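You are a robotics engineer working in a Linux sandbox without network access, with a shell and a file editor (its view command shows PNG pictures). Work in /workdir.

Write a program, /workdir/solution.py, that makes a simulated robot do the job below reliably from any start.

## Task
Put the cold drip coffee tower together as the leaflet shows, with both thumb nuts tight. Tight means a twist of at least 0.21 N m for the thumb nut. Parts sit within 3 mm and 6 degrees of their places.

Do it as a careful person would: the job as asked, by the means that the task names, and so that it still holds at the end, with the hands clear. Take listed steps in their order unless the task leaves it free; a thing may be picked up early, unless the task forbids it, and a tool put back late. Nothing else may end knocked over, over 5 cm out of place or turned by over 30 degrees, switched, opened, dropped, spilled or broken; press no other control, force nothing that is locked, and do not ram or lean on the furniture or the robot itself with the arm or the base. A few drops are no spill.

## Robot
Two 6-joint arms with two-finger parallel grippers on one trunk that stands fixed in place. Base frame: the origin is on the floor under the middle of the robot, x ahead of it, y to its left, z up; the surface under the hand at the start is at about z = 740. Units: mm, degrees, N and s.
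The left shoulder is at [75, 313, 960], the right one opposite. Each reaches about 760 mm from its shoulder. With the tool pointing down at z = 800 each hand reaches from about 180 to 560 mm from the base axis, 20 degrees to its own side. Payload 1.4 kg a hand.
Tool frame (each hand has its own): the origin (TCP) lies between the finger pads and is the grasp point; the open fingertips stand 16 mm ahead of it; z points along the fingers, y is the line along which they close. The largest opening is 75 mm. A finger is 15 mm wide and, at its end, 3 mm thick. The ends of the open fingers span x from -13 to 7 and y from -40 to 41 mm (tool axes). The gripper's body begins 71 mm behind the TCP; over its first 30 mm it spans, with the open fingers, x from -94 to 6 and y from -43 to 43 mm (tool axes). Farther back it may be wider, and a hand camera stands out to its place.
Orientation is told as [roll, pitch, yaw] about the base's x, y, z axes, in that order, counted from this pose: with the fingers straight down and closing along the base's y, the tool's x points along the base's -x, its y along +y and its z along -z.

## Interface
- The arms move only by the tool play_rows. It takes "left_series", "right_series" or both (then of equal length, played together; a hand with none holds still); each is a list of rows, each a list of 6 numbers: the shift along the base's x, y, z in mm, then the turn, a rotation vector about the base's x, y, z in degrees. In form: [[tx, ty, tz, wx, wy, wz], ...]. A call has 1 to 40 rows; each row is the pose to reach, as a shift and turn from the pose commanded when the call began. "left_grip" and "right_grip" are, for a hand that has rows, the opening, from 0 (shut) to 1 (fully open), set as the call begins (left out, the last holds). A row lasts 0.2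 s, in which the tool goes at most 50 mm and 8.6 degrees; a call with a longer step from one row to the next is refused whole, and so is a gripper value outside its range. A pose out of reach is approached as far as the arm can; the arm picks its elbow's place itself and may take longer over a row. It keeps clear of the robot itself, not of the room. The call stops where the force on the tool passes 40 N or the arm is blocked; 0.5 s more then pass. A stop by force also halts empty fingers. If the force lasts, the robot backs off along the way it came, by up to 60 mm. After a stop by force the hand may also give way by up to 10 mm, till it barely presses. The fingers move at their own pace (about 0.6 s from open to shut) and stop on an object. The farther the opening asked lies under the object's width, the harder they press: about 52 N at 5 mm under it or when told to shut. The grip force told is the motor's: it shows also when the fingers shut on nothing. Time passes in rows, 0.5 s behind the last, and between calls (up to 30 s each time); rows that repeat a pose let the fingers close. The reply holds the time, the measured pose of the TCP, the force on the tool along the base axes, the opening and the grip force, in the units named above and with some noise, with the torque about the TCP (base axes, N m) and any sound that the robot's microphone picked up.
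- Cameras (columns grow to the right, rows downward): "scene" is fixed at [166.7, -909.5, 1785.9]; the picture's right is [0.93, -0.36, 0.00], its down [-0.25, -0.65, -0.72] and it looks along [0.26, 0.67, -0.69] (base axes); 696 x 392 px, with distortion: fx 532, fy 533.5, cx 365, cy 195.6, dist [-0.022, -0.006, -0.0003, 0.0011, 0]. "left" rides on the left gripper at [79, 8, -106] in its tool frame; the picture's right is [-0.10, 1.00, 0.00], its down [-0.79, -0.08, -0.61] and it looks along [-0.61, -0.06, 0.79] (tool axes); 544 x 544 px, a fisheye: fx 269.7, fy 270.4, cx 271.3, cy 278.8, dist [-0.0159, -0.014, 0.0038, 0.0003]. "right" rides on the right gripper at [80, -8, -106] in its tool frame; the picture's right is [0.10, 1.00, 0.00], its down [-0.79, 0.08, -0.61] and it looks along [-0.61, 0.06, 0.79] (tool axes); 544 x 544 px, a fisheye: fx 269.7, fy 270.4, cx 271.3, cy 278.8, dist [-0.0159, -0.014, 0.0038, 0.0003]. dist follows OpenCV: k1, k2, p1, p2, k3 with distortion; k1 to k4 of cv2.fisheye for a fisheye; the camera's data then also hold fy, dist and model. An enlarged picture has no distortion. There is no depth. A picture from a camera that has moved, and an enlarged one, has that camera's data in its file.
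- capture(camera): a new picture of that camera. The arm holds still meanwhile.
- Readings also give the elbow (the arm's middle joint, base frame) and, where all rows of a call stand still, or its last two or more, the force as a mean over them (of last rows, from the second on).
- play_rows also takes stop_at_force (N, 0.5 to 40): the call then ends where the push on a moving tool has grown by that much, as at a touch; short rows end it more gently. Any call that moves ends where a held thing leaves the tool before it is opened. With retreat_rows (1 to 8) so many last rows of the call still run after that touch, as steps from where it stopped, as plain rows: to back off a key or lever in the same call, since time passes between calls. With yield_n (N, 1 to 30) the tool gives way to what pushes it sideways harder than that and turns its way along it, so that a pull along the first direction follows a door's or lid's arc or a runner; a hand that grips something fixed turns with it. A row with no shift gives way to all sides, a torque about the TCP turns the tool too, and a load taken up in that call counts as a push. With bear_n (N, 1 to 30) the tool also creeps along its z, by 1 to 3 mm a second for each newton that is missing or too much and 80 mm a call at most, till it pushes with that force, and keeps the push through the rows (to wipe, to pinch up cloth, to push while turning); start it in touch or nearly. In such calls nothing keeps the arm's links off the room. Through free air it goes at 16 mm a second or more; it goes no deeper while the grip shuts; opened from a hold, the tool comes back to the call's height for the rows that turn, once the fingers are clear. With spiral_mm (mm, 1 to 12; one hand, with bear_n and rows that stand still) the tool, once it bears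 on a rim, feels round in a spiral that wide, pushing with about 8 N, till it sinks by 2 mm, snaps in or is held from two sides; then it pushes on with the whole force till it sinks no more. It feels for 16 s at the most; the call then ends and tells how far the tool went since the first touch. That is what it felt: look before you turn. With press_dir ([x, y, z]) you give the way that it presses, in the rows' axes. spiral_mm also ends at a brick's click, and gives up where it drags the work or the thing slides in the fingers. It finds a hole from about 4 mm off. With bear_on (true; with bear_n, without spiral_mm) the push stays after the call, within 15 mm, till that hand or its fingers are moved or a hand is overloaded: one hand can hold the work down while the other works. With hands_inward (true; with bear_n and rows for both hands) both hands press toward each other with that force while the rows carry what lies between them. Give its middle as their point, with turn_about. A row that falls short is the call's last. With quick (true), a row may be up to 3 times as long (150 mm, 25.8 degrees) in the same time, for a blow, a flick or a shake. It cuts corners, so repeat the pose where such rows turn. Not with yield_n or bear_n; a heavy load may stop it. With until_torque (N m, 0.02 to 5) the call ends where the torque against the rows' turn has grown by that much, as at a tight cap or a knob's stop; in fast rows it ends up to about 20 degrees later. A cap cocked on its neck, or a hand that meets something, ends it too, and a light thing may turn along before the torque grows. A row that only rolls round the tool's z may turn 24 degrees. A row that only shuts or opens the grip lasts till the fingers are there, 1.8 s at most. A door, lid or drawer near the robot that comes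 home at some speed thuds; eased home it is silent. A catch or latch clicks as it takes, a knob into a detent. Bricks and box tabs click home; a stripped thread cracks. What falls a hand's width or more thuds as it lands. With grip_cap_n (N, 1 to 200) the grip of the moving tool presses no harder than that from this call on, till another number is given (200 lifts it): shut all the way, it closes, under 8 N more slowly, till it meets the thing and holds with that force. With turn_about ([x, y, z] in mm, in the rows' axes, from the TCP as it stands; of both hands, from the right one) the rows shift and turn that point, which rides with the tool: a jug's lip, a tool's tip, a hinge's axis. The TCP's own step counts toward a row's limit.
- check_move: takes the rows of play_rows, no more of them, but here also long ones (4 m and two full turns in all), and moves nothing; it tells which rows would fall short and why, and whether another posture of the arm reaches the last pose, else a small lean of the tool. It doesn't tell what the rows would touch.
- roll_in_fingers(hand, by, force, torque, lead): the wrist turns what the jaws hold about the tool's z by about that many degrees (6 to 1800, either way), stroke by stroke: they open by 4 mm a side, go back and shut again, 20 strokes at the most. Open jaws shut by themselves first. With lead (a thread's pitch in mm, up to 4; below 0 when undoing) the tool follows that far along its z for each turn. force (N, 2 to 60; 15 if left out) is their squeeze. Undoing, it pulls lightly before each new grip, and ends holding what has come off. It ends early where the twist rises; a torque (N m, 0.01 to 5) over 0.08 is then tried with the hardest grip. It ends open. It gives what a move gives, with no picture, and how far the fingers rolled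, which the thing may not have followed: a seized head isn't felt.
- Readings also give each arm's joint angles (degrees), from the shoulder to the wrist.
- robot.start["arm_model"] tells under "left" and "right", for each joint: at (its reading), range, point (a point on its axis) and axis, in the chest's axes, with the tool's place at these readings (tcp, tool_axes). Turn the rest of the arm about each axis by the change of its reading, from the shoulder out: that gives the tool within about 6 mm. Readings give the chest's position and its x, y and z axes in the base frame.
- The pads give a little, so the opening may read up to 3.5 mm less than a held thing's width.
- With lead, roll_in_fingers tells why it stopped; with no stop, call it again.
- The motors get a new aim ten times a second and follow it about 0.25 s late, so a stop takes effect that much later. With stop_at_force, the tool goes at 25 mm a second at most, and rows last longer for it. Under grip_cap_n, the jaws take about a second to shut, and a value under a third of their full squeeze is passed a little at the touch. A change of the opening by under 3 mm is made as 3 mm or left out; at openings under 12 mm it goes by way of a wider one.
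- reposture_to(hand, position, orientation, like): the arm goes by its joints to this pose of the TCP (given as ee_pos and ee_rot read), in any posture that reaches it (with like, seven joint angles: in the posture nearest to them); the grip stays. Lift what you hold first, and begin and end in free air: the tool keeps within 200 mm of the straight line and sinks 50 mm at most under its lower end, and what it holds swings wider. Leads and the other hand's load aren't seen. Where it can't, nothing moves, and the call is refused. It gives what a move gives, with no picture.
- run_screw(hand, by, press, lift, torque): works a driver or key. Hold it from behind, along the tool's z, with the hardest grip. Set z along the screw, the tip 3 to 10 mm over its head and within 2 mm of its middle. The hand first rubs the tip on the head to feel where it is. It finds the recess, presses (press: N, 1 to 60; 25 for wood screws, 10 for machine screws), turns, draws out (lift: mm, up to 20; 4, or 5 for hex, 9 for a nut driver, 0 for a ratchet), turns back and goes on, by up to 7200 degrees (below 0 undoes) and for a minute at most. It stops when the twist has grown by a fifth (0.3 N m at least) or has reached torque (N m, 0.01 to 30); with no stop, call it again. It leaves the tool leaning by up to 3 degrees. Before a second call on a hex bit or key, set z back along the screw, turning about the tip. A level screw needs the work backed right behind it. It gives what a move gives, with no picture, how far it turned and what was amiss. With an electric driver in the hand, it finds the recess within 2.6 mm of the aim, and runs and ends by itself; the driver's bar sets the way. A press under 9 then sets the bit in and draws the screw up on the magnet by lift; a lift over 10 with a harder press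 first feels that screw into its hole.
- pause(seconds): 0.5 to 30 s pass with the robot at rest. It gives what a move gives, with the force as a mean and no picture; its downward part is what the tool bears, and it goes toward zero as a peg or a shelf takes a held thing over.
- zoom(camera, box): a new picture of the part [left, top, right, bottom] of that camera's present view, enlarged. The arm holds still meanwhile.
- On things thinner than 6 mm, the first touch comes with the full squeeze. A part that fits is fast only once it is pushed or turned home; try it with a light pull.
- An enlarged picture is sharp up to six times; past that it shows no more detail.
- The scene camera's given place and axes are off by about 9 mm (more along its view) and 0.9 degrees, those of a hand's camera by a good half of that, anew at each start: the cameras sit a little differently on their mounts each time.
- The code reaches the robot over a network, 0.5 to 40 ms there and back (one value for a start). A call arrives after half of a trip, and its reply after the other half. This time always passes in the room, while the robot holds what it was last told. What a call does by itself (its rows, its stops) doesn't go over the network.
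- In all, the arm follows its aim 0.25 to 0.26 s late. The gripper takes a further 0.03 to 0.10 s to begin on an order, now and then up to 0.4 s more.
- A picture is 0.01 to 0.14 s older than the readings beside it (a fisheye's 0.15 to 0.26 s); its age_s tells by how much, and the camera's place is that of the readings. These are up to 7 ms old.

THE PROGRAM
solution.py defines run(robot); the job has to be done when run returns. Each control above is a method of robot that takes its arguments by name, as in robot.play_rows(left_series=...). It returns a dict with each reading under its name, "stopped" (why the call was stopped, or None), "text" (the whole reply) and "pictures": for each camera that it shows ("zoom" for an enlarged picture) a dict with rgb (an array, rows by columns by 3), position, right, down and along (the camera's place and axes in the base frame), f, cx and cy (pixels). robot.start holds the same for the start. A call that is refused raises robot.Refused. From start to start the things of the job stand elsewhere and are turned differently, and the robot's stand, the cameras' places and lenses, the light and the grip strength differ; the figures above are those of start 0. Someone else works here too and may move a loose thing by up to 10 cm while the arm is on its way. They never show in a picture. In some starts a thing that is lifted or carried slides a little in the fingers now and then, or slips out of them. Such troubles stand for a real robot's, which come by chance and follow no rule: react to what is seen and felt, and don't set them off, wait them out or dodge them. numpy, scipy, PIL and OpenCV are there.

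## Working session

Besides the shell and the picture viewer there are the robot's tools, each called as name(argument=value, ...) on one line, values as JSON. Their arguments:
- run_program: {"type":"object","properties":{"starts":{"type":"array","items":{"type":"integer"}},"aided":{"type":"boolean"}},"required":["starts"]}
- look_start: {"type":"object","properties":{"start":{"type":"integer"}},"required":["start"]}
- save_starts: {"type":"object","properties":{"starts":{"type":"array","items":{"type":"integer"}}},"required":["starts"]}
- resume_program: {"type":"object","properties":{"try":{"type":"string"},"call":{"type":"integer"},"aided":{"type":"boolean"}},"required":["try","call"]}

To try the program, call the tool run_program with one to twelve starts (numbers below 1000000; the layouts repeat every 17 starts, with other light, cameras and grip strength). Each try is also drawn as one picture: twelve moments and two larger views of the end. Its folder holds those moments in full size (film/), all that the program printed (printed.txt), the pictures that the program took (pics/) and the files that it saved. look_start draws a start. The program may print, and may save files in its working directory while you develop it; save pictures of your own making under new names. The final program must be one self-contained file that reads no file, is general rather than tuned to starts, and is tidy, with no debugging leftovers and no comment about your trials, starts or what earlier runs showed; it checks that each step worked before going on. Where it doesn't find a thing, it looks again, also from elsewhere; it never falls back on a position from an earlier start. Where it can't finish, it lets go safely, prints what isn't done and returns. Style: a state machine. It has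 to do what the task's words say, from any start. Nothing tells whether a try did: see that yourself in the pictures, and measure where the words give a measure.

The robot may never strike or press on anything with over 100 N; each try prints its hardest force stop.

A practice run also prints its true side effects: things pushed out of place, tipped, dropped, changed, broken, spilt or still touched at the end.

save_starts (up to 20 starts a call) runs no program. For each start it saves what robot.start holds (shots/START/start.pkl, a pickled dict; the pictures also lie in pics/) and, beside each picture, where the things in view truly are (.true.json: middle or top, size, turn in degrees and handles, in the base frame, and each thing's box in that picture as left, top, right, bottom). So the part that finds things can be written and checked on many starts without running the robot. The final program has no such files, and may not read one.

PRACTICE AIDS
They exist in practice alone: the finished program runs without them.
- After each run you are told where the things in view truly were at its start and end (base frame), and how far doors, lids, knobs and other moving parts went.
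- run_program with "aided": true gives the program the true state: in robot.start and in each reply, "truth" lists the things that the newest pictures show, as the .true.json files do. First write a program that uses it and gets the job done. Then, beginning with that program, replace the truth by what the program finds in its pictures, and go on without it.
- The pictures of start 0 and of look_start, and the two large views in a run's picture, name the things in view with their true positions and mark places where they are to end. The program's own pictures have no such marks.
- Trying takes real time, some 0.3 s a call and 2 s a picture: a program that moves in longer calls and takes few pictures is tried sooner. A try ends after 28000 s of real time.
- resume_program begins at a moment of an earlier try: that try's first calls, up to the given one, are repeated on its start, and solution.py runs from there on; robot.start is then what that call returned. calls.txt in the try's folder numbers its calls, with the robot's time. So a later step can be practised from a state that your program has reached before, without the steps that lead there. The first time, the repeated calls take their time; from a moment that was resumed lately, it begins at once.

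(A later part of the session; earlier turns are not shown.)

```bash
cd /workdir; ls -la . dev src runs; cat src/10_geometry.py
```

```text
.:
total 64
drwxr-xr-x  8 agent agent  4096 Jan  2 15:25 .
drwxr-xr-x 22 root  root   4096 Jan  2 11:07 ..
drwxr-xr-x  2 agent agent  4096 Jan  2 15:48 dev
drwxr-xr-x  2 agent agent  4096 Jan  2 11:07 pics
drwxr-xr-x 10 agent agent  4096 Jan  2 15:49 runs
drwxr-xr-x 19 agent agent  4096 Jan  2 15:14 shots
-rw-r--r--  1 agent agent 26446 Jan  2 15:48 solution.py
drwxr-xr-x  2 agent agent  4096 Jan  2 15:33 src
drwxr-xr-x  3 agent agent  4096 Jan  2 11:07 start0

dev:
total 8272
drwxr-xr-x 2 agent agent    4096 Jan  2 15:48 .
drwxr-xr-x 8 agent agent    4096 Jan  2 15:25 ..
-rw-r--r-- 1 agent agent    1013 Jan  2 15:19 am.py
-rw-r--r-- 1 agent agent   90915 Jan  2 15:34 basefits.pkl
-rw-r--r-- 1 agent agent    2541 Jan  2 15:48 fingers.py
-rw-r--r-- 1 agent agent    4284 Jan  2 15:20 kin0.py
-rw-r--r-- 1 agent agent    1011 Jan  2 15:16 layouts.py
-rw-r--r-- 1 agent agent  615632 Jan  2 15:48 m.png
-rw-r--r-- 1 agent agent  923809 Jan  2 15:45 m2.png
-rwxr-xr-x 1 agent agent     209 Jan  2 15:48 mk.sh
-rw-r--r-- 1 agent agent     482 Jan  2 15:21 mont.py
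-rw-r--r-- 1 agent agent    6772 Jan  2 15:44 obs.pkl
-rw-r--r-- 1 agent agent    2257 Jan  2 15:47 reg.py
-rw-r--r-- 1 agent agent    1425 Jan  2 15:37 reg2.py
-rw-r--r-- 1 agent agent 2470732 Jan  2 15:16 scenes0.png
-rw-r--r-- 1 agent agent 1837307 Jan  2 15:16 scenes12.png
-rw-r--r-- 1 agent agent 2436821 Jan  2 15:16 scenes6.png
-rw-r--r-- 1 agent agent    1577 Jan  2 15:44 t.py
-rw-r--r-- 1 agent agent    2541 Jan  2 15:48 t2.py
-rw-r--r-- 1 agent agent   15348 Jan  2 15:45 v0.py
-rw-r--r-- 1 agent agent    3711 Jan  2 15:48 x1.py

runs:
total 40
drwxr-xr-x 10 agent agent 4096 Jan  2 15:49 .
drwxr-xr-x  8 agent agent 4096 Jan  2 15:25 ..
drwxr-xr-x  4 agent agent 4096 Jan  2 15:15 002_start0
drwxr-xr-x  4 agent agent 4096 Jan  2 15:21 003_start13
drwxr-xr-x  4 agent agent 4096 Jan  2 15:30 004_start13
drwxr-xr-x  4 agent agent 4096 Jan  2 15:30 004_start30
drwxr-xr-x  4 agent agent 4096 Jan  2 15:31 004_start4
drwxr-xr-x  4 agent agent 4096 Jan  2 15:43 005_start13
drwxr-xr-x  4 agent agent 4096 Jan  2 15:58 006_start13
drwxr-xr-x  4 agent agent 4096 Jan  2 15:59 006_start9

src:
total 12
drwxr-xr-x 2 agent agent 4096 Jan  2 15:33 .
drwxr-xr-x 8 agent agent 4096 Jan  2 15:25 ..
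-rw-r--r-- 1 agent agent 3146 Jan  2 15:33 10_geometry.py
import cv2
import numpy as np
from scipy.spatial.transform import Rotation

cv2.setNumThreads(1)

# ----------------------------------------------------------------------------------------------
# Rigid motions. Lengths are mm, angles degrees, poses 4 x 4 matrices (or stacks of them).
# ----------------------------------------------------------------------------------------------

EX, EY, UP = np.eye(3)


def norm(v):
    return np.sqrt(np.sum(np.square(v), axis=-1))


def unit(v):
    return v / np.maximum(norm(v), 1e-9)[..., None]


def dot(a, b):
    return np.sum(a * b, axis=-1)


def turn(vector):
    """The rotation matrix of a rotation vector."""
    vector = np.radians(np.asarray(vector, float))
    return Rotation.from_rotvec(vector.reshape(-1, 3)).as_matrix().reshape(vector.shape + (3,))


def turn_vector(matrix):
    flat = Rotation.from_matrix(matrix.reshape(-1, 3, 3)).as_rotvec()
    return np.degrees(flat).reshape(matrix.shape[:-1])


def turn_onto(a, b):
    """The shortest rotation that takes direction a to direction b."""
    axis = np.cross(a, b)
    angle = np.degrees(np.arctan2(norm(axis), dot(a, b)))
    axis = np.where(norm(axis)[..., None] > 1e-9, axis, np.cross(a, [0.6, 0.8, 1e-3]))
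    return turn(unit(axis) * angle[..., None])


def angle_between(a, b):
    return np.degrees(np.arctan2(norm(np.cross(a, b)), dot(a, b)))


def pose(rotation=np.eye(3), place=(0.0, 0.0, 0.0)):
    rotation, place = np.asarray(rotation, float), np.asarray(place, float)
    result = np.zeros(np.broadcast_shapes(rotation.shape[:-2], place.shape[:-1]) + (4, 4))
    result[..., :3, :3], result[..., :3, 3], result[..., 3, 3] = rotation, place, 1.0
    return result


def shift(x, y=None, z=None):
    return pose(place=x if y is None else np.stack(np.broadcast_arrays(x, y, z), -1))


def spin(angle, axis=UP):
    return pose(turn(np.multiply.outer(angle, axis)))


def inverse(p):
    back = np.swapaxes(p[..., :3, :3], -1, -2)
    return pose(back, -(back @ p[..., :3, 3:])[..., 0])


def apply(p, points):
    """Points (n, 3) or one point, moved by a pose or by each of a stack of poses."""
    points = np.asarray(points, float)
    if points.ndim == 1:
        return p[..., :3, :3] @ points + p[..., :3, 3]
    return points @ np.swapaxes(p[..., :3, :3], -1, -2) + p[..., None, :3, 3]


def nudged(p, step, about=(0.0, 0.0, 0.0)):
    """p shifted by step[:3] and turned by step[3:] about its own point `about`."""
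    step = np.asarray(step, float)
    rotation = turn(step[..., 3:]) @ p[..., :3, :3]
    return pose(rotation, apply(p, about) + step[..., :3] - rotation @ np.asarray(about, float))


def difference(p, q, about=(0.0, 0.0, 0.0)):
    """The step by which nudged() takes q to p."""
    rotation = p[..., :3, :3] @ np.swapaxes(q[..., :3, :3], -1, -2)
    return np.concatenate([apply(p, about) - apply(q, about), turn_vector(rotation)], -1)


def blend(p, q, share):
    return nudged(p, np.multiply.outer(share, difference(q, p)))


def heading(v):
    return np.degrees(np.arctan2(v[..., 1], v[..., 0]))


def wrapped(angle, period=360.0):
    return (angle + period / 2) % period - period / 2
```

```bash
cd /workdir; cat dev/v0.py
```

```text
import sys,pickle,json
exec(open('/workdir/src/10_geometry.py').read())
from PIL import Image
np.set_printoptions(precision=2,suppress=True,linewidth=200)

class Picture:
    def __init__(s,d):
        s.rgb=np.asarray(d['rgb']); s.f=np.array([d['f'],d.get('fy',d['f'])]); s.c=np.array([d['cx'],d['cy']])
        s.model=d.get('model'); s.dist=d.get('dist')
        R=np.stack([d['right'],d['down'],d['along']],1); u,_,vt=np.linalg.svd(R)
        s.told=pose(u@vt,d['position']); s.size=np.array(s.rgb.shape[1::-1]); s._l={}; s._t={}
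    def project(s,c):
        if s.model=='fisheye':
            r=np.hypot(c[...,0],c[...,1]); th=np.arctan2(r,c[...,2]); k=s.dist; t=th*th
            u=c[...,:2]*(th*(1+t*(k[0]+t*(k[1]+t*(k[2]+t*k[3]))))/np.maximum(r,1e-9))[...,None]
        else:
            u=c[...,:2]/np.maximum(c[...,2:],1e-3)
            if s.dist is not None:
                k=s.dist; x,y=u[...,0],u[...,1]; r2=np.minimum(x*x+y*y,2); g=1+r2*(k[0]+r2*(k[1]+r2*k[4]))
                u=np.stack([x*g+2*k[2]*x*y+k[3]*(r2+2*x*x),y*g+k[2]*(r2+2*y*y)+2*k[3]*x*y],-1)
        return u*s.f+s.c
    def ray(s,uv):
        u=(np.asarray(uv,float)-s.c)/s.f
        if s.model=='fisheye':
            td=norm(u); th=td.copy(); k=s.dist
            for _ in range(6):
                t=th*th; th=td/(1+t*(k[0]+t*(k[1]+t*(k[2]+t*k[3]))))
            return np.concatenate([unit(u)*np.sin(th)[...,None],np.cos(th)[...,None]],-1)
        c=np.concatenate([u,np.ones(u.shape[:-1]+(1,))],-1)
        if s.dist is not None:
            for _ in range(4): c[...,:2]+=(uv-s.project(c))/s.f
        return unit(c)
    def inside(s,uv,m=2):
        ok=np.all((uv>=m)&(uv<=s.size-1-m),-1)
        if s.model=='fisheye': ok&=norm(uv-s.c)<283-m
        return ok
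    def smooth(s,sig):
        if sig not in s._l: s._l[sig]=cv2.GaussianBlur(s.rgb.astype(np.float32),(0,0),sig)
        return s._l[sig]
    def tensor(s,sig):
        if sig not in s._t:
            g=np.log(s.smooth(sig)+25); gx=cv2.Sobel(g,cv2.CV_32F,1,0)/8; gy=cv2.Sobel(g,cv2.CV_32F,0,1)/8
            a=(gx*gx-gy*gy).sum(2); b=(2*gx*gy).sum(2); m=np.sqrt(np.hypot(a,b))*sig
            k=m/(m+0.06)/np.maximum(np.hypot(a,b),1e-12)
            s._t[sig]=np.stack([a*k,b*k],-1)
        return s._t[sig]

class Shape:
    def __init__(s):
        s.rows=[]; s.tubes=[]; s.boxes=[]; s.names=[]
    def add(s,name,c,t,n1,n2,rho,w,wc):
        n=len(c); b=lambda v:np.broadcast_to(v,(n,3)); o=np.ones((n,1))
        s.rows.append(np.hstack([c,b(t),b(n1),b(n2),o*rho,o*w,o*wc,o*len(s.names)])); s.names.append(name)
    def ring(s,r,z,a1,a2,rho=0.,w=1.,wc=1.,at=(0,0),n=None):
        n=n or int(np.clip(r*2.4,16,56)); a=np.arange(n)*2*np.pi/n; e=np.stack([np.cos(a),np.sin(a),0*a],1)
        n1,n2=[e*np.cos(np.radians(x))+UP*np.sin(np.radians(x)) for x in (a1,a2)]
        c=e*r+[*at,z]-rho*(n1+n2)/(1+dot(n1,n2))[:,None]
        s.add(f'ring r{r} z{z}',c,np.cross(UP,e),n1,n2,rho,w,wc)
    def wall(s,r,z0,z1,w=1.,at=(0,0),step=3.):
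        n=max(2,int((z1-z0)/step)); z=z0+(np.arange(n)+.5)*(z1-z0)/n; c=np.c_[np.tile(at,(n,1)),z]
        for sg in (1,-1): s.add(f'wall r{r} z{z0}-{z1}',c,UP*sg,np.zeros(3),np.zeros(3),r,w,0)
    def line(s,p,q,n1,n2,rho,w=1.,wc=1.,step=5.):
        p,q,n1,n2=[np.array(v,float) for v in (p,q,n1,n2)]; n=max(2,int(norm(q-p)/step))
        c=p+np.outer((np.arange(n)+.5)/n,q-p)-rho*(n1+n2)/(1+n1@n2)
        s.add(f'line {p}-{q}',c,unit(q-p),n1,n2,rho,w,wc)
    def box(s,lx,ly,z0,z1,rho,wb=.3,wc=.3):
        s.boxes.append(([-lx,-ly,z0],[lx,ly,z1]))
        cs=np.array([[lx,ly],[-lx,ly],[-lx,-ly],[lx,-ly]]); ns=[EY,-EX,-EY,EX]
        for i in range(4):
            a,b=cs[i],cs[(i+1)%4]; d=unit(b-a)*2
            s.line([*(a+d),z1],[*(b-d),z1],ns[i],UP,rho,1,wc); s.line([*(a+d),z0],[*(b-d),z0],ns[i],-UP,rho,wb,wb*wc)
            s.line([*b,z0+2],[*b,z1-2],ns[i],ns[(i+1)%4],rho,1,wc,3)
    def tube(s,ri,ro,z0,z1,at=(0,0)): s.tubes.append((*at,ri,ro,z0,z1))
    def done(s,mid):
        R=np.vstack(s.rows); s.c,s.t,s.n1,s.n2=R[:,0:3],R[:,3:6],R[:,6:9],R[:,9:12]; s.rho,s.w,s.wc,s.id=R[:,12:].T; s.mid=np.array(mid,float); return s
    def hides(s,P,V):
        D=V-P; L=norm(D); D=D/L[:,None]; D=np.where(np.abs(D)<1e-9,1e-9,D); h=np.zeros(len(P),bool)
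        def slab(p,d,a,b):
            x,y=(a-p)/d,(b-p)/d; return np.minimum(x,y),np.maximum(x,y)
        def cyl(p,r):
            A=dot(D[:,:2],D[:,:2]); B=dot(p,D[:,:2]); q=np.sqrt(np.maximum(B*B-A*(dot(p,p)-r*r),0)); return (-B-q)/A,(-B+q)/A
        e=.35
        for x,y,ri,ro,z0,z1 in s.tubes:
            p=P[:,:2]-[x,y]; a,b=slab(P[:,2],D[:,2],z0+e,z1-e); c,d=cyl(p,ro-e); a=np.maximum(np.maximum(a,c),1); b=np.minimum(np.minimum(b,d),L)
            ln=np.maximum(b-a,0)
            if ri>0: c,d=cyl(p,ri+e); ln-=np.maximum(np.minimum(b,d)-np.maximum(a,c),0)
            h|=ln>.2
        for lo,hi in s.boxes:
            a,b=slab(P,D,np.array(lo)+1,np.array(hi)-1); h|=np.minimum(b.min(1),L)-np.maximum(a.max(1),1)>.2
        return h
    def outline(s,V):
        v=V-s.c; f1,f2=dot(v,s.n1)>0,dot(v,s.n2)>0; mid=s.n1+s.n2; wall=norm(mid)==0
        m=unit(np.cross(s.t,v)); m*=np.where(dot(m,mid)<0,-1,1)[:,None]
        vp=v-s.t*dot(v,s.t)[:,None]; sb=np.minimum(s.rho/norm(vp),1)[:,None]
        crease=f1&f2
        P=s.c+s.rho[:,None]*np.where(crease[:,None],unit(mid),m*np.sqrt(1-sb*sb)+unit(vp)*sb)
        w=np.where(crease,s.wc,s.w)*(f1|f2|wall); i=np.flatnonzero(w>0); i=i[~s.hides(P[i],V)]
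        return P[i],s.t[i],m[i],w[i],i,crease[i]

def sample(img,uv):
    sh=uv.shape[:-1]; m=uv.reshape(sh[0],-1,2).astype(np.float32)
    return cv2.remap(img,m,None,cv2.INTER_LINEAR,borderMode=cv2.BORDER_REPLICATE).reshape(sh+(-1,))

def find_edges(pic,C,Tn,M,reach,K=3):
    """C points, Tn tangents, M outward normals in camera axes; reach in px"""
    u=pic.project(C); t=unit(pic.project(C+Tn*.1)-u); n=np.stack([-t[:,1],t[:,0]],1)
    n*=np.where(dot(pic.project(C+M*.1)-u,n)<0,-1,1)[:,None]
    step=max(1.,reach/14); sig=.7 if step<1.5 else 1.5 if step<3 else 3.
    k=np.arange(-int(reach/step)-3,int(reach/step)+4)*step
    g=u[:,None,None]+n[:,None,None]*k[None,:,None,None]+t[:,None,None]*(np.array([-1.5,0,1.5])*step)[None,None,:,None]
    pr=sample(pic.smooth(sig),g).mean(2)
    d=norm(pr[:,2:]-pr[:,:-2]); lv=(pr[:,2:]+pr[:,:-2]).mean(2)/2+30
    a,b,c=d[:,:-2],d[:,1:-1],d[:,2:]; pk=(b>=a)&(b>c)&pic.inside(g[:,2:-2,1])
    st=np.where(pk,b/lv[:,1:-1],0); o=np.argsort(-st,1)[:,:K]; tk=lambda x:np.take_along_axis(x,o,1)
    off=k[2:-2][o]+step*tk(.5*(a-c)/np.minimum(a-2*b+c,-1e-6)).clip(-.5,.5)
    return u,n,off,tk(st)

def fit(shape,X,pics,reaches,prior=None,hidden=None,info=False):
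    """X object->camera. reaches in mm at the object."""
    for reach in reaches:
        V=inverse(X)[:3,3]; P,t,m,w,idx,cr=shape.outline(V); C=apply(X,P)
        todo=np.ones(len(P),bool) if hidden is None else ~hidden(C); rows=[]
        for pic in sorted(pics,key=lambda p:-p.f[0]):
            i=np.flatnonzero(todo&pic.inside(pic.project(C),4)&(C[:,2]>10)); todo[i]=False
            if len(i)==0: continue
            Ci,Ti,Mi=C[i],t[i]@X[:3,:3].T,m[i]@X[:3,:3].T
            sc=np.median(norm(pic.project(Ci+Mi*.1)-pic.project(Ci)))*10
            u,n,off,st=find_edges(pic,Ci,Ti,Mi,max(reach*sc,2.5))
            G=np.stack([dot(pic.project(Ci+e*.1)-u,n)*10 for e in np.eye(3)],1)
            J=np.hstack([G,np.cross(Ci-apply(X,shape.mid),G)*np.pi/180]); px=norm(G)[:,None]
            rows.append((J/px,off/px,st,w[i],np.hypot(.35/px[:,0],.12),np.maximum(reach,2.5/px[:,0]),idx[i],cr[i]))
        if not rows: return X,0,None
        J,off,st,w,sg,rc,idx,cr=[np.concatenate(v) for v in zip(*rows)]
        q=st/(st+.12)*np.sqrt(st/np.maximum(st.max(1,keepdims=True),1e-6)); d=np.zeros(6)
        if prior is None: Hp=np.eye(6)*1e-3; dp=np.zeros(6)
        else: Hp=prior[1]; dp=difference(prior[0],X,shape.mid)
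        for s in (.6,.45,.3,.22,.15,.15):
            sd=np.maximum(rc*s,sg*1.3)[:,None]; r=off-(J@d)[:,None]
            a=q/(1+(r/sd)**2/2)**2; a*=(a==a.max(1,keepdims=True))
            W=a.sum(1)*w/sg**2; rr=(a*r).sum(1)/np.maximum(a.sum(1),1e-9)
            H=(J*W[:,None]).T@J+Hp
            d+=np.linalg.solve(H+np.eye(6)*1e-2,J.T@(W*rr)+Hp@(dp-d))
        X=nudged(X,d,shape.mid)
    good=(st/(st+.06)*np.exp(-.5*(r/(sg[:,None]*2))**2)).max(1)
    return X,(good*w).sum()/w.sum(),dict(H=H,r=rr,a=a.sum(1),idx=idx,cr=cr,n=w.sum(),sg=sg)

def score(pic,X,steps,shape,sig,hidden=None,about=None):
    V=inverse(X)[:3,3]; P,t,m,w,_,_=shape.outline(V)
    ok=pic.inside(pic.project(apply(X,P)))
    if hidden is not None: ok&=~hidden(apply(X,P))
    k=np.flatnonzero(ok); k=k[::max(1,len(k)//120)]; P,t,w=P[k],t[k],w[k]
    Xs=nudged(X,steps,shape.mid if about is None else about)
    u=pic.project(apply(Xs,P)); d=unit(pic.project(apply(Xs,P+t*.1))-u)
    g=sample(pic.tensor(sig),u); v=-(g[...,0]*(d[...,0]**2-d[...,1]**2)+g[...,1]*2*d[...,0]*d[...,1])*pic.inside(u)
    return Xs,v@w/w.sum()

def draw(pic,items,scale=1):
    im=cv2.resize(pic.rgb,None,fx=scale,fy=scale,interpolation=cv2.INTER_CUBIC)
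    for shape,X in items:
        P,t,m,w,_,cr=shape.outline(inverse(X)[:3,3]); u=(pic.project(apply(X,P))+.5)*scale-.5
        for p,c in zip(u,cr):
            if np.abs(p).max()<5000: cv2.circle(im,(int(p[0]*16),int(p[1]*16)),14,(255,0,255) if c else (0,255,0),-1,cv2.LINE_AA,4)
    return im

def base_shape(h=20,rx=70,rr=4,ri=29.5,ro=34,rh=6):
    s=Shape(); s.box(100,55,0,h,2.)
    for x in (-rx,rx):
        s.wall(rr,h+3,216,1,(x,0),6); s.tube(0,rr,h,226,(x,0)); s.ring(3.3,226,0,90,2.,2,0,(x,0),8)
    s.ring(ro,h+rh,0,90,0,.5,.5); s.ring(ri,h+rh,90,180,0,.5,.5); s.tube(ri,ro,h,h+rh)
    return s.done([0,0,60])
def grip_hidden(pic):
    def f(C):
        u=pic.project(C); x,y=u[:,0],u[:,1]
        return (y>400)|((y>232)&(x<220)&(x>195-(y-232)*.85))|((y>232)&(x>330)&(x<360+(y-232)*.85))
    return f

def tune(make,params,obs,free,iters=4,reaches=(2,1.2),verbose=True):
    """obs: list of [X,pics,hidden]; joint Gauss-Newton on the shape's dimensions"""
    params=dict(params)
    for it in range(iters):
        S=make(**params); Ss=[make(**{**params,k:params[k]+.01}) for k in free]
        A=np.zeros((len(free),)*2); b=np.zeros(len(free)); qs=[]
        for o in obs:
            X,q,inf=fit(S,o[0],o[1],reaches,hidden=o[2]); o[0]=X; qs.append(q)
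            if inf is None: continue
            V=inverse(X)[:3,3]; P,t,m,w,idx,cr=S.outline(V); pos={j:k for k,j in enumerate(idx)}
            keep=np.array([j in pos for j in inf['idx']]); k=np.array([pos[j] for j in inf['idx'][keep]])
            cols=[]
            for s2 in Ss:
                if len(s2.c)!=len(S.c): cols.append(np.zeros(len(k))); continue
                cols.append((dot(s2.c-S.c,np.eye(3)[0]*0+1)*0)[idx[k]]+dot((s2.c-S.c)[idx[k]],m[k])*100+(s2.rho-S.rho)[idx[k]]*100*(~cr[k]))
            Js=np.stack(cols,1); Jp=np.hstack([m[k],np.cross(P[k]-S.mid,m[k])/57]); W=(inf['a']/inf['sg']**2)[keep]*w[k]; r=inf['r'][keep]
            Hpp=(Jp*W[:,None]).T@Jp+np.eye(6)*1e-3; Hsp=(Js*W[:,None]).T@Jp
            A+=(Js*W[:,None]).T@Js-Hsp@np.linalg.solve(Hpp,Hsp.T); b+=Js.T@(W*r)-Hsp@np.linalg.solve(Hpp,Jp.T@(W*r))
        d=np.linalg.solve(A+np.eye(len(free)),b)
        for k,v in zip(free,d): params[k]=round(params[k]+float(np.clip(1.3*v,-1,1)),2)
        if verbose and it in (0,iters-1): print(round(np.mean(qs),3),params)
    return params

def shelf_shape(rx=72.,rs=4.6,rc=19.,rho=1.,lx=90.,h=12.):
    s=Shape(); s.box(lx,28,0,h,rho,.15,.5)
    for x,r,n in ((-rx,rs,16),(rx,rs,16),(0,rc,40)):
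        s.ring(r,h,90,180,0,1,.7,(x,0),n)
    return s.done([0,0,6])
def sleeve_shape(ri=4.6,rc=5.8,rho=.6,h=86.):
    s=Shape(); s.wall(10,2,84,1,step=2.5); s.ring(10,h,0,90,rho,1,.3,n=28); s.ring(10,0,-90,0,rho,.5,.3,n=28); s.ring(ri,h-1,135,180,0,.3,.3,n=16); s.ring(rc,h,90,135,0,.3,.3,n=16); s.tube(ri,10,0,86)
    return s.done([0,0,43])
def nut_shape(ri=3.6,rc=4.8,ch=1.5):
    s=Shape(); s.wall(14,2,14,1,step=2); s.tube(0,14,1.5,14.5); s.tube(4,12.4,0,16)
    s.ring(14,16-ch,0,45,0,1,.5,n=36); s.ring(14-ch,16,45,90,0,1,.5,n=36); s.ring(14,ch,-45,0,0,1,.5,n=36); s.ring(14-ch,0,-90,-45,0,1,.5,n=36)
    s.ring(ri,16-1,135,180,0,.5,.5,n=16); s.ring(rc,16,90,135,0,.5,.5,n=16)
    return s.done([0,0,8])
def cup_shape(ro=26.,h=56.,ri=23.,rs=18.,zs=20.,zf=24.,rho=.6):
    s=Shape(); s.wall(ro,22,54,1); s.wall(rs,2,18,1); s.tube(ri,ro,zs,h); s.tube(0,ro,zs,zf); s.tube(0,rs,0,zs)
    s.ring(ro,h,0,90,rho,1,.6,n=56); s.ring(ri,h,90,180,rho,1,.6,n=56); s.ring(ro,zs,-90,0,rho,1,.6,n=56); s.ring(rs,0,-90,0,rho,.6,.6,n=40); s.ring(ro,zf,-1,1,0,0,.5,n=56)
    return s.done([0,0,h/2])
def carafe_shape(ri=25.,b0=40.,b1=52.,rb=28.3):
    s=Shape(); s.wall(28,2,38,1); s.wall(28,55,65,1); s.wall(rb,42,52,1); s.tube(ri,28,0,66); s.tube(0,28,0,3)
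    s.ring(28,66,0,90,.5,1,.6,n=56); s.ring(ri,66,90,180,.5,.6,.6,n=56); s.ring(28,0,-90,0,.5,.5,.5,n=56); s.ring(rb,b0,-1,1,0,0,1.5,n=56); s.ring(rb,b1,-1,1,0,0,1.5,n=56)
    return s.done([0,0,33])
def sieve_shape(td=2.5,rs=2.5,rk=6.,zk=33.,rho=2.):
    s=Shape(); s.ring(22,td,0,90,0,1,.6,n=56); s.ring(22,0,-90,0,0,.6,.6,n=56); s.tube(0,22,0,td); s.wall(rs,4,30,1,step=2); s.tube(0,rs,td,zk)
    s.wall(rk,35,46,2,step=1.5); s.ring(rk,48,0,90,rho,2,0,n=20); s.ring(rk,zk,-90,0,rho,2,0,n=20); s.tube(0,rk,zk,48)
    return s.done([0,0,20])
def lid_shape(rp=24.,zp=6.,zd=13.,rk=8.,rho=2.,rhok=3.):
    s=Shape(); s.ring(29,zd,0,90,rho,1,.2,n=56); s.ring(29,zp,-90,0,rho,1,.2,n=56); s.wall(29,9,11,1,step=1); s.tube(0,28.5,zp,zd); s.ring(rp,0,-90,0,.5,.5,.5,n=48); s.tube(0,rp,0,zp); s.wall(rp,1,5,1,step=2)
    s.wall(rk,15,28,1,step=1.5); s.ring(rk,31,0,90,rhok,1,0,n=24); s.tube(0,rk-.5,zd,30.5); s.ring(rk,zd,-1,1,0,0,.5,n=24)
    return s.done([0,0,13])
SH={'dripper shelf':shelf_shape,'pillar sleeve':sleeve_shape,'thumb nut':nut_shape,'filter cup':cup_shape,'small carafe':carafe_shape,'coffee sieve':sieve_shape,'knobbed lid':lid_shape,
    'dripper tank':lambda **k:cup_shape(**{**dict(ro=28.,h=82.,ri=25.,rs=18.,zs=20.,zf=24.),**k})}
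def nut_shape(ri=4.2,rc=5.,ch=1.,zh=4.,rh=9.):
    s=Shape(); s.wall(14,6,14.5,1,step=1.5); s.tube(0,14,zh+.7,15); s.tube(4,13,zh,16); s.tube(4,rh,0,zh); s.wall(rh,.5,3.5,.5,step=1)
    s.ring(14,16-ch,0,45,0,1,.5,n=36); s.ring(14-ch,16,45,90,0,1,.5,n=36); s.ring(14,zh+ch,-45,0,0,1,.5,n=36); s.ring(14-ch,zh,-90,-45,0,1,.5,n=36)
    s.ring(ri,16-.8,135,180,0,.5,.5,n=16); s.ring(rc,16,90,135,0,.5,.5,n=16); s.ring(rh,0,-90,0,.3,.5,.5,n=28)
    return s.done([0,0,8])
SH['thumb nut']=nut_shape
def crops(items,size=350):
    ims=[]
    for p,S,X in items:
        im=draw(p,[(S,X)],2); u=p.project(apply(X,S.c))*2; c=(u.min(0)+u.max(0))/2; h=(u.max(0)-u.min(0)).max()*.58
        ims.append(cv2.resize(cv2.getRectSubPix(im,(int(2*h),int(2*h)),tuple(c)),(size,size),interpolation=cv2.INTER_AREA)[::-1,::-1])
    return ims
def base_shape(h=20,rx=72,rr=4,ri=29.5,ro=34,rh=6,rho=1.5,rt=3.3,wb=0,lx=100,ly=55):
    s=Shape(); s.box(lx,ly,0,h,rho,wb,.3)
    for x in (-rx,rx):
        s.wall(rr,24,216,1,(x,0),4); s.tube(0,rr,h,225,(x,0)); s.ring(rt,226,0,90,1.,2,0,(x,0),12)
    s.ring(ro,h+rh,0,90,0,.7,.7,n=56); s.ring(ri,h+rh,90,180,0,.7,.7,n=56); s.tube(ri,ro,h,h+rh); s.ring(ro,h,-1,1,0,0,.5,n=56); s.ring(ri,h,179,181,0,0,.5,n=56)
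    return s.done([0,0,60])
```

```bash
cd /workdir; cat dev/kin0.py dev/x1.py dev/mk.sh dev/reg2.py
```

```text
import numpy as np, time, pickle
from scipy.spatial.transform import Rotation as Rot
R0=np.diag([-1.,1,-1])
Z=np.array([0,0,1.])
def rotv(v): return Rot.from_rotvec(np.radians(v)).as_matrix()
def logr(R): return np.degrees(Rot.from_matrix(R).as_rotvec())
def T(R,p):
    M=np.eye(4); M[:3,:3]=R; M[:3,3]=p; return M
def inv(M): return T(M[:3,:3].T,-M[:3,:3].T@M[:3,3])
def rpy(a): return Rot.from_euler('xyz',a,degrees=True).as_matrix()@R0
SH,L1,L2,OFF,L3,TX,TZ=20.,264.,252.25,13.755,74.,44.,166.33
LO=np.array([-148,-88,2,-88,2,-118.]); HI=np.array([173,118,175,88,178,118.])
class Kin:
    def __init__(s,hand):
        s.sg=1 if hand=='left' else -1
        s.m=np.array([60,300*s.sg,960.])
    def fk(s,q,links=False):
        q=np.radians(q); psi=-s.sg*q[0]
        e=np.array([np.cos(psi),np.sin(psi),0]); n=np.array([-e[1],e[0],0])
        d=lambda a:e*np.sin(a)+Z*np.cos(a)
        S=s.m+SH*e; E=S+L1*d(q[1]); P=E+L2*d(q[1]+q[2]-np.radians(OFF))
        th=q[1]+q[2]+q[3]; W=P+L3*d(th)
        a=np.cross(d(th),n)  # = e when the tool is down
        R=np.stack([-a,n,d(th)],1)
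        R=rotv(a*s.sg*np.degrees(q[4]-np.pi/2))@R
        R=rotv(-R[:,2]*s.sg*np.degrees(q[5]))@R
        M=T(R,W+TX*R[:,0]+TZ*R[:,2])
        return (M,[S,E,P,W]) if links else M
    def ik(s,M):
        R=M[:3,:3]; z=R[:,2]; W=M[:3,3]-TX*R[:,0]-TZ*z-s.m
        psi=np.arctan2(W[1],W[0]); e=np.array([np.cos(psi),np.sin(psi),0]); n=np.array([-e[1],e[0],0])
        th=np.arctan2(z@e,z[2])%(2*np.pi); d=e*np.sin(th)+Z*np.cos(th); a=np.cross(d,n)
        q5=np.arcsin(np.clip(z@n,-1,1))
        P=W-L3*d-SH*e; r=np.hypot(P@e,P[2])
        c=(r*r-L1*L1-L2*L2)/(2*L1*L2)
        if abs(c)>1: return None
        el=np.arccos(c); q2=np.arctan2(P@e,P[2])-np.arctan2(L2*np.sin(el),L1+L2*c)
        q3=el+np.radians(OFF); q4=th-q2-q3
        x0=-a; y0=np.cross(z,x0)
        roll=np.arctan2(R[:,0]@y0,R[:,0]@x0)
        q=np.degrees([-s.sg*psi,q2,q3,q4,np.pi/2+s.sg*q5,-s.sg*roll])
        if (q<LO).any() or (q>HI).any(): return None
        return q
def orient(head,pitch,lean=0):
    return rotv([0,0,head])@rotv([0,-pitch,0])@rotv([lean,0,0])@R0
class Arm:
    def __init__(s,robot,hand):
        s.r=robot; s.h=hand; s.k=Kin(hand); s.read(robot.start); s.cmd=s.pose.copy()
    def read(s,r):
        s.last=r
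        s.pose=T(rpy(r[s.h+'_ee_rot']),r[s.h+'_ee_pos']); s.q=np.delete(np.array(r[s.h+'_joint angles']),2)
        s.force=np.array(r[s.h+'_force']); s.open=r[s.h+'_opening']
    def play(s,poses,grip=None,**kw):
        for i in range(0,len(poses),40):
            ch=poses[i:i+40]
            rows=[[float(v) for v in np.r_[M[:3,3]-s.cmd[:3,3],logr(M[:3,:3]@s.cmd[:3,:3].T)]] for M in ch]
            a={s.h+'_series':rows}
            if grip is not None: a[s.h+'_grip']=grip
            t=time.time(); r=s.r.play_rows(**a,**kw); s.dt=time.time()-t
            s.cmd=ch[-1].copy(); s.read(r)
            if r['stopped']: print('STOP',r['text']); s.cmd=s.pose.copy(); break
        return r
    def goq(s,q,step=30,**kw):
        q0=s.k.ik(s.cmd)
        if q0 is None: q0=s.q
        n=max(2,int(np.abs(q-q0).max()/4)+1,int(np.linalg.norm(s.k.fk(q)[:3,3]-s.cmd[:3,3])/step)+1)
        n=int(n*1.3)
        return s.play([s.k.fk(q0+(q-q0)*(i+1)/n) for i in range(n)],**kw)
    def go(s,M,**kw):
        q=s.k.ik(M); assert q is not None,('no ik',M)
        return s.goq(q,**kw)
    def line(s,M,step=20,hold=0,**kw):
        d=M[:3,3]-s.cmd[:3,3]; w=logr(M[:3,:3]@s.cmd[:3,:3].T)
        n=max(1,int(np.ceil(max(np.linalg.norm(d)/step,np.linalg.norm(w)/6))))
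        return s.play([T(rotv(w*(i+1)/n)@s.cmd[:3,:3],s.cmd[:3,3]+d*(i+1)/n) for i in range(n)]+[M]*hold,**kw)
def project(p,X):
    X=np.atleast_2d(X)-p['position']; c=np.stack([X@p['right'],X@p['down'],X@p['along']],1)
    if p.get('model')=='fisheye':
        r=np.hypot(c[:,0],c[:,1]); th=np.arctan2(r,c[:,2]); k=p['dist']
        td=th*(1+k[0]*th**2+k[1]*th**4+k[2]*th**6+k[3]*th**8); u=c[:,:2]*(td/np.maximum(r,1e-9))[:,None]
    else:
        u=c[:,:2]/c[:,2:]
        if 'dist' in p:
            k=p['dist']; r2=(u**2).sum(1); x,y=u.T; g=1+k[0]*r2+k[1]*r2*r2+k[4]*r2**3
            u=np.stack([x*g+2*k[2]*x*y+k[3]*(r2+2*x*x),y*g+k[2]*(r2+2*y*y)+2*k[3]*x*y],1)
    return u*[p['f'],p.get('fy',p['f'])]+[p['cx'],p['cy']]
LOG=[]
BS=base_shape(22,72,4,29,34.5,7,3.2,3.3,0); BS0=base_shape(21,72.5,4,29,34.5,7,2,3.3,.3)
def zoom_pts(robot,h,p,C,m=4):
    u=p.project(C); lo=np.clip(u.min(0)-m,0,543); hi=np.clip(u.max(0)+m,1,544)
    return robot.zoom(camera=h,box=[int(lo[0]),int(lo[1]),int(hi[0]+1),int(hi[1]+1)])['pictures']['zoom']
def look(robot,a,Xb,X=None):
    d=robot.capture(camera=a.h)['pictures'][a.h]; p=Picture(d); hid=grip_hidden(p)
    if X is None:
        X=inverse(p.told)@Xb
        g=np.array([[0,0,0,a,b,c] for a in np.arange(-9,9.1,.75) for b in np.arange(-9,9.1,.75) for c in (-6,-3,0,3,6)])
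        Xs,sc=score(p,X,g,BS0,2.,hid,about=inverse(X)[:3,3])
        X=max((fit(BS0,Xs[i],[p],[12,8,5,3,2],hidden=hid) for i in np.argsort(-sc)[:4]),key=lambda r:r[1])[0]
    ds=[d]
    for P in ([[x,y,22] for x in (-100,100) for y in (-55,55)],[[72,0,232],[72,0,140],[60,12,200],[84,-12,200]],[[-72,0,232],[-72,0,140],[-60,12,200],[-84,-12,200]]):
        try: ds.append(zoom_pts(robot,a.h,p,apply(X,P)))
        except robot.Refused: pass
    return ds,X
def run(robot):
    A={h:Arm(robot,h) for h in ['left','right']}
    t=[t for t in robot.start['truth'] if t['name']=='dripper base'][0]; B=np.array(t['centre']); Xb=shift([*t['centre'][:2],740])@spin(t['yaw'])
    rng=np.random.default_rng(int(robot.start['pictures']['scene']['position'][0]**2))
    park={h:TT(orient(a.k.sg*40,10),[250,480*a.k.sg,980]) for h,a in A.items()}
    for h,a in A.items(): a.go(park[h])
    for h,a in A.items():
        sg=a.k.sg; n=0
        ds=[robot.capture(camera=h)['pictures'][h]]+[robot.zoom(camera=h,box=b)['pictures']['zoom'] for b in ([160,225,240,305],[302,225,382,305])]
        LOG.append(dict(tag='fingers',hand=h,pose=a.pose,pics=ds,open={h:a.open}))
        while n<22:
            p=np.array([rng.uniform(240,420),sg*rng.uniform(0,300),rng.uniform(880,1080)])
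            hd=np.degrees(np.arctan2(B[1]-p[1],B[0]-p[0]))+rng.uniform(-25,25)
            M=TT(orient(hd,rng.uniform(0,70),rng.uniform(-25,25)),p); q=a.k.ik(M)
            if q is None or (q<LO+5).any() or (q>HI-5).any(): continue
            cam=M@np.array([79,0,-106,1.]); al=M[:3,:3]@[-0.61,0,0.79]; dn=M[:3,:3]@[-0.79,0,-0.61]
            ok=True
            for X in [B+[0,0,-110],B+[0,0,100]]:
                v=X-cam[:3]; v/=np.linalg.norm(v)
                ok&=v@al>0.7 and v@dn<0.15
            if not ok: continue
            q0=a.k.ik(a.cmd)
            for s in np.linspace(0,1,12)[1:]:
                F=a.k.fk(q0+(q-q0)*s)
                for c in [[0,40,16],[0,-40,16],[-100,45,-70],[-100,-45,-70],[95,0,-106]]:
                    X=(F@np.r_[c,1.])[:3]
                    if X[2]<870 or (X[2]<1005 and np.hypot(*(X-B)[:2])<125) or (X[0]<190 and X[2]<960) or X[0]<140: ok=False
            if not ok: continue
            a.goq(q); n+=1; r0=a.pose.copy(); early=robot.capture(camera=h)['pictures'][h] if n<5 else None
            a.read(robot.pause(seconds=.6))
            ds,X=look(robot,a,Xb)
            LOG.append(dict(tag='pose',hand=h,qcmd=q,q0=q0,pose=a.pose,pose0=r0,pics=ds,X=X,early=early))
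            if n in (11,22):
                M=a.cmd.copy()
                for dith in (0,1):
                    for d in [[1,0,0],[2,0,0],[1,0,0],[1,1,0],[1,2,0],[1,1,0],[1,1,-2],[1,1,-6]]:
                        M2=shift(d)@M; q=a.k.ik(M2)
                        rows=[a.k.fk(q+s) for s in (1.,-.8,.6,-.45,.3,-.15)] if dith else []
                        a.play(rows+[M2]*3); ds,_=look(robot,a,Xb,X)
                        LOG.append(dict(tag='step',dith=dith,hand=h,cmd=M2,pose=a.pose,pics=ds,X=X))
        a.go(TT(orient(sg*0,10),[250,300*sg,1020])); a.go(park[h])
    pickle.dump(dict(log=LOG,Xb=Xb),open('log.pkl','wb'))
#!/bin/bash
# prototype build: geometry + v0 + kin0 + given file
cd /workdir; (cat src/10_geometry.py; grep -v '^exec' dev/v0.py; sed 's/\bproject(/project0(/; s/\bT(/TT(/g' dev/kin0.py; cat $1) > solution.py
exec(open('dev/reg.py').read().split("if __name__")[0])
def analyse(O,mid=np.array([0,0,60.]),floor=(.2,.2,.5,.08,.08,.08),show=('offs+tau+dir',)):
  for key,obs in O.items():
    for name,use in [('offs',[0]),('offs+tau',[0,1]),('offs+dir',[0,3]),('offs+tau+dir',[0,1,3]),('offs+tau+dir+sign',[0,1,2,3]),('offs+tau+dir+gain',[0,1,3,4])]:
        x=np.zeros(9+6*len(use)); pr=np.r_[[4,4,4,.5,.5,.5],[3,3,1],np.concatenate([[[3]*6,[1]*6,[.5]*6,[.5]*6,[.5]*6][u] for u in use])]
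        for it in range(4):
            H=np.diag(1/pr**2); g=-x/pr**2; R=[]
            for o in obs:
                ft=np.array([np.ones(6),o['tau'],np.tanh(o['tau']/.05),o['dir'],(o['q']-[0,20,100,30,90,0])/50])[use]
                def f(y): return difference(inverse(o['k'].fk(o['q']+y[9:])@nudged(o['mount'],y[:6]))@nudged(o['Xb'],[y[6],y[7],0,0,0,y[8]]),o['X'],mid)
                y=np.r_[x[:9],(x[9:].reshape(-1,6)*ft).sum(0)]; r=f(y); J=np.stack([(f(y+e*.01)-r)*100 for e in np.eye(15)],1)
                J=np.hstack([J[:,:9]]+[J[:,9:]*a for a in ft]); W=np.linalg.inv(np.linalg.inv(o['H'])*9+np.diag(np.square(floor)))
                W=W/(1+r@W@r/12) if it else W
                H+=J.T@W@J; g-=J.T@W@r; R.append(r)
            x+=np.linalg.solve(H,g)
        print(key[0][4:],key[1],f'{name:18s}',np.median(np.abs(R),0)*1.48)
        if name in show: print(x[:9]); print(x[9:].reshape(-1,6))
if __name__=='__main__': analyse(load())
```

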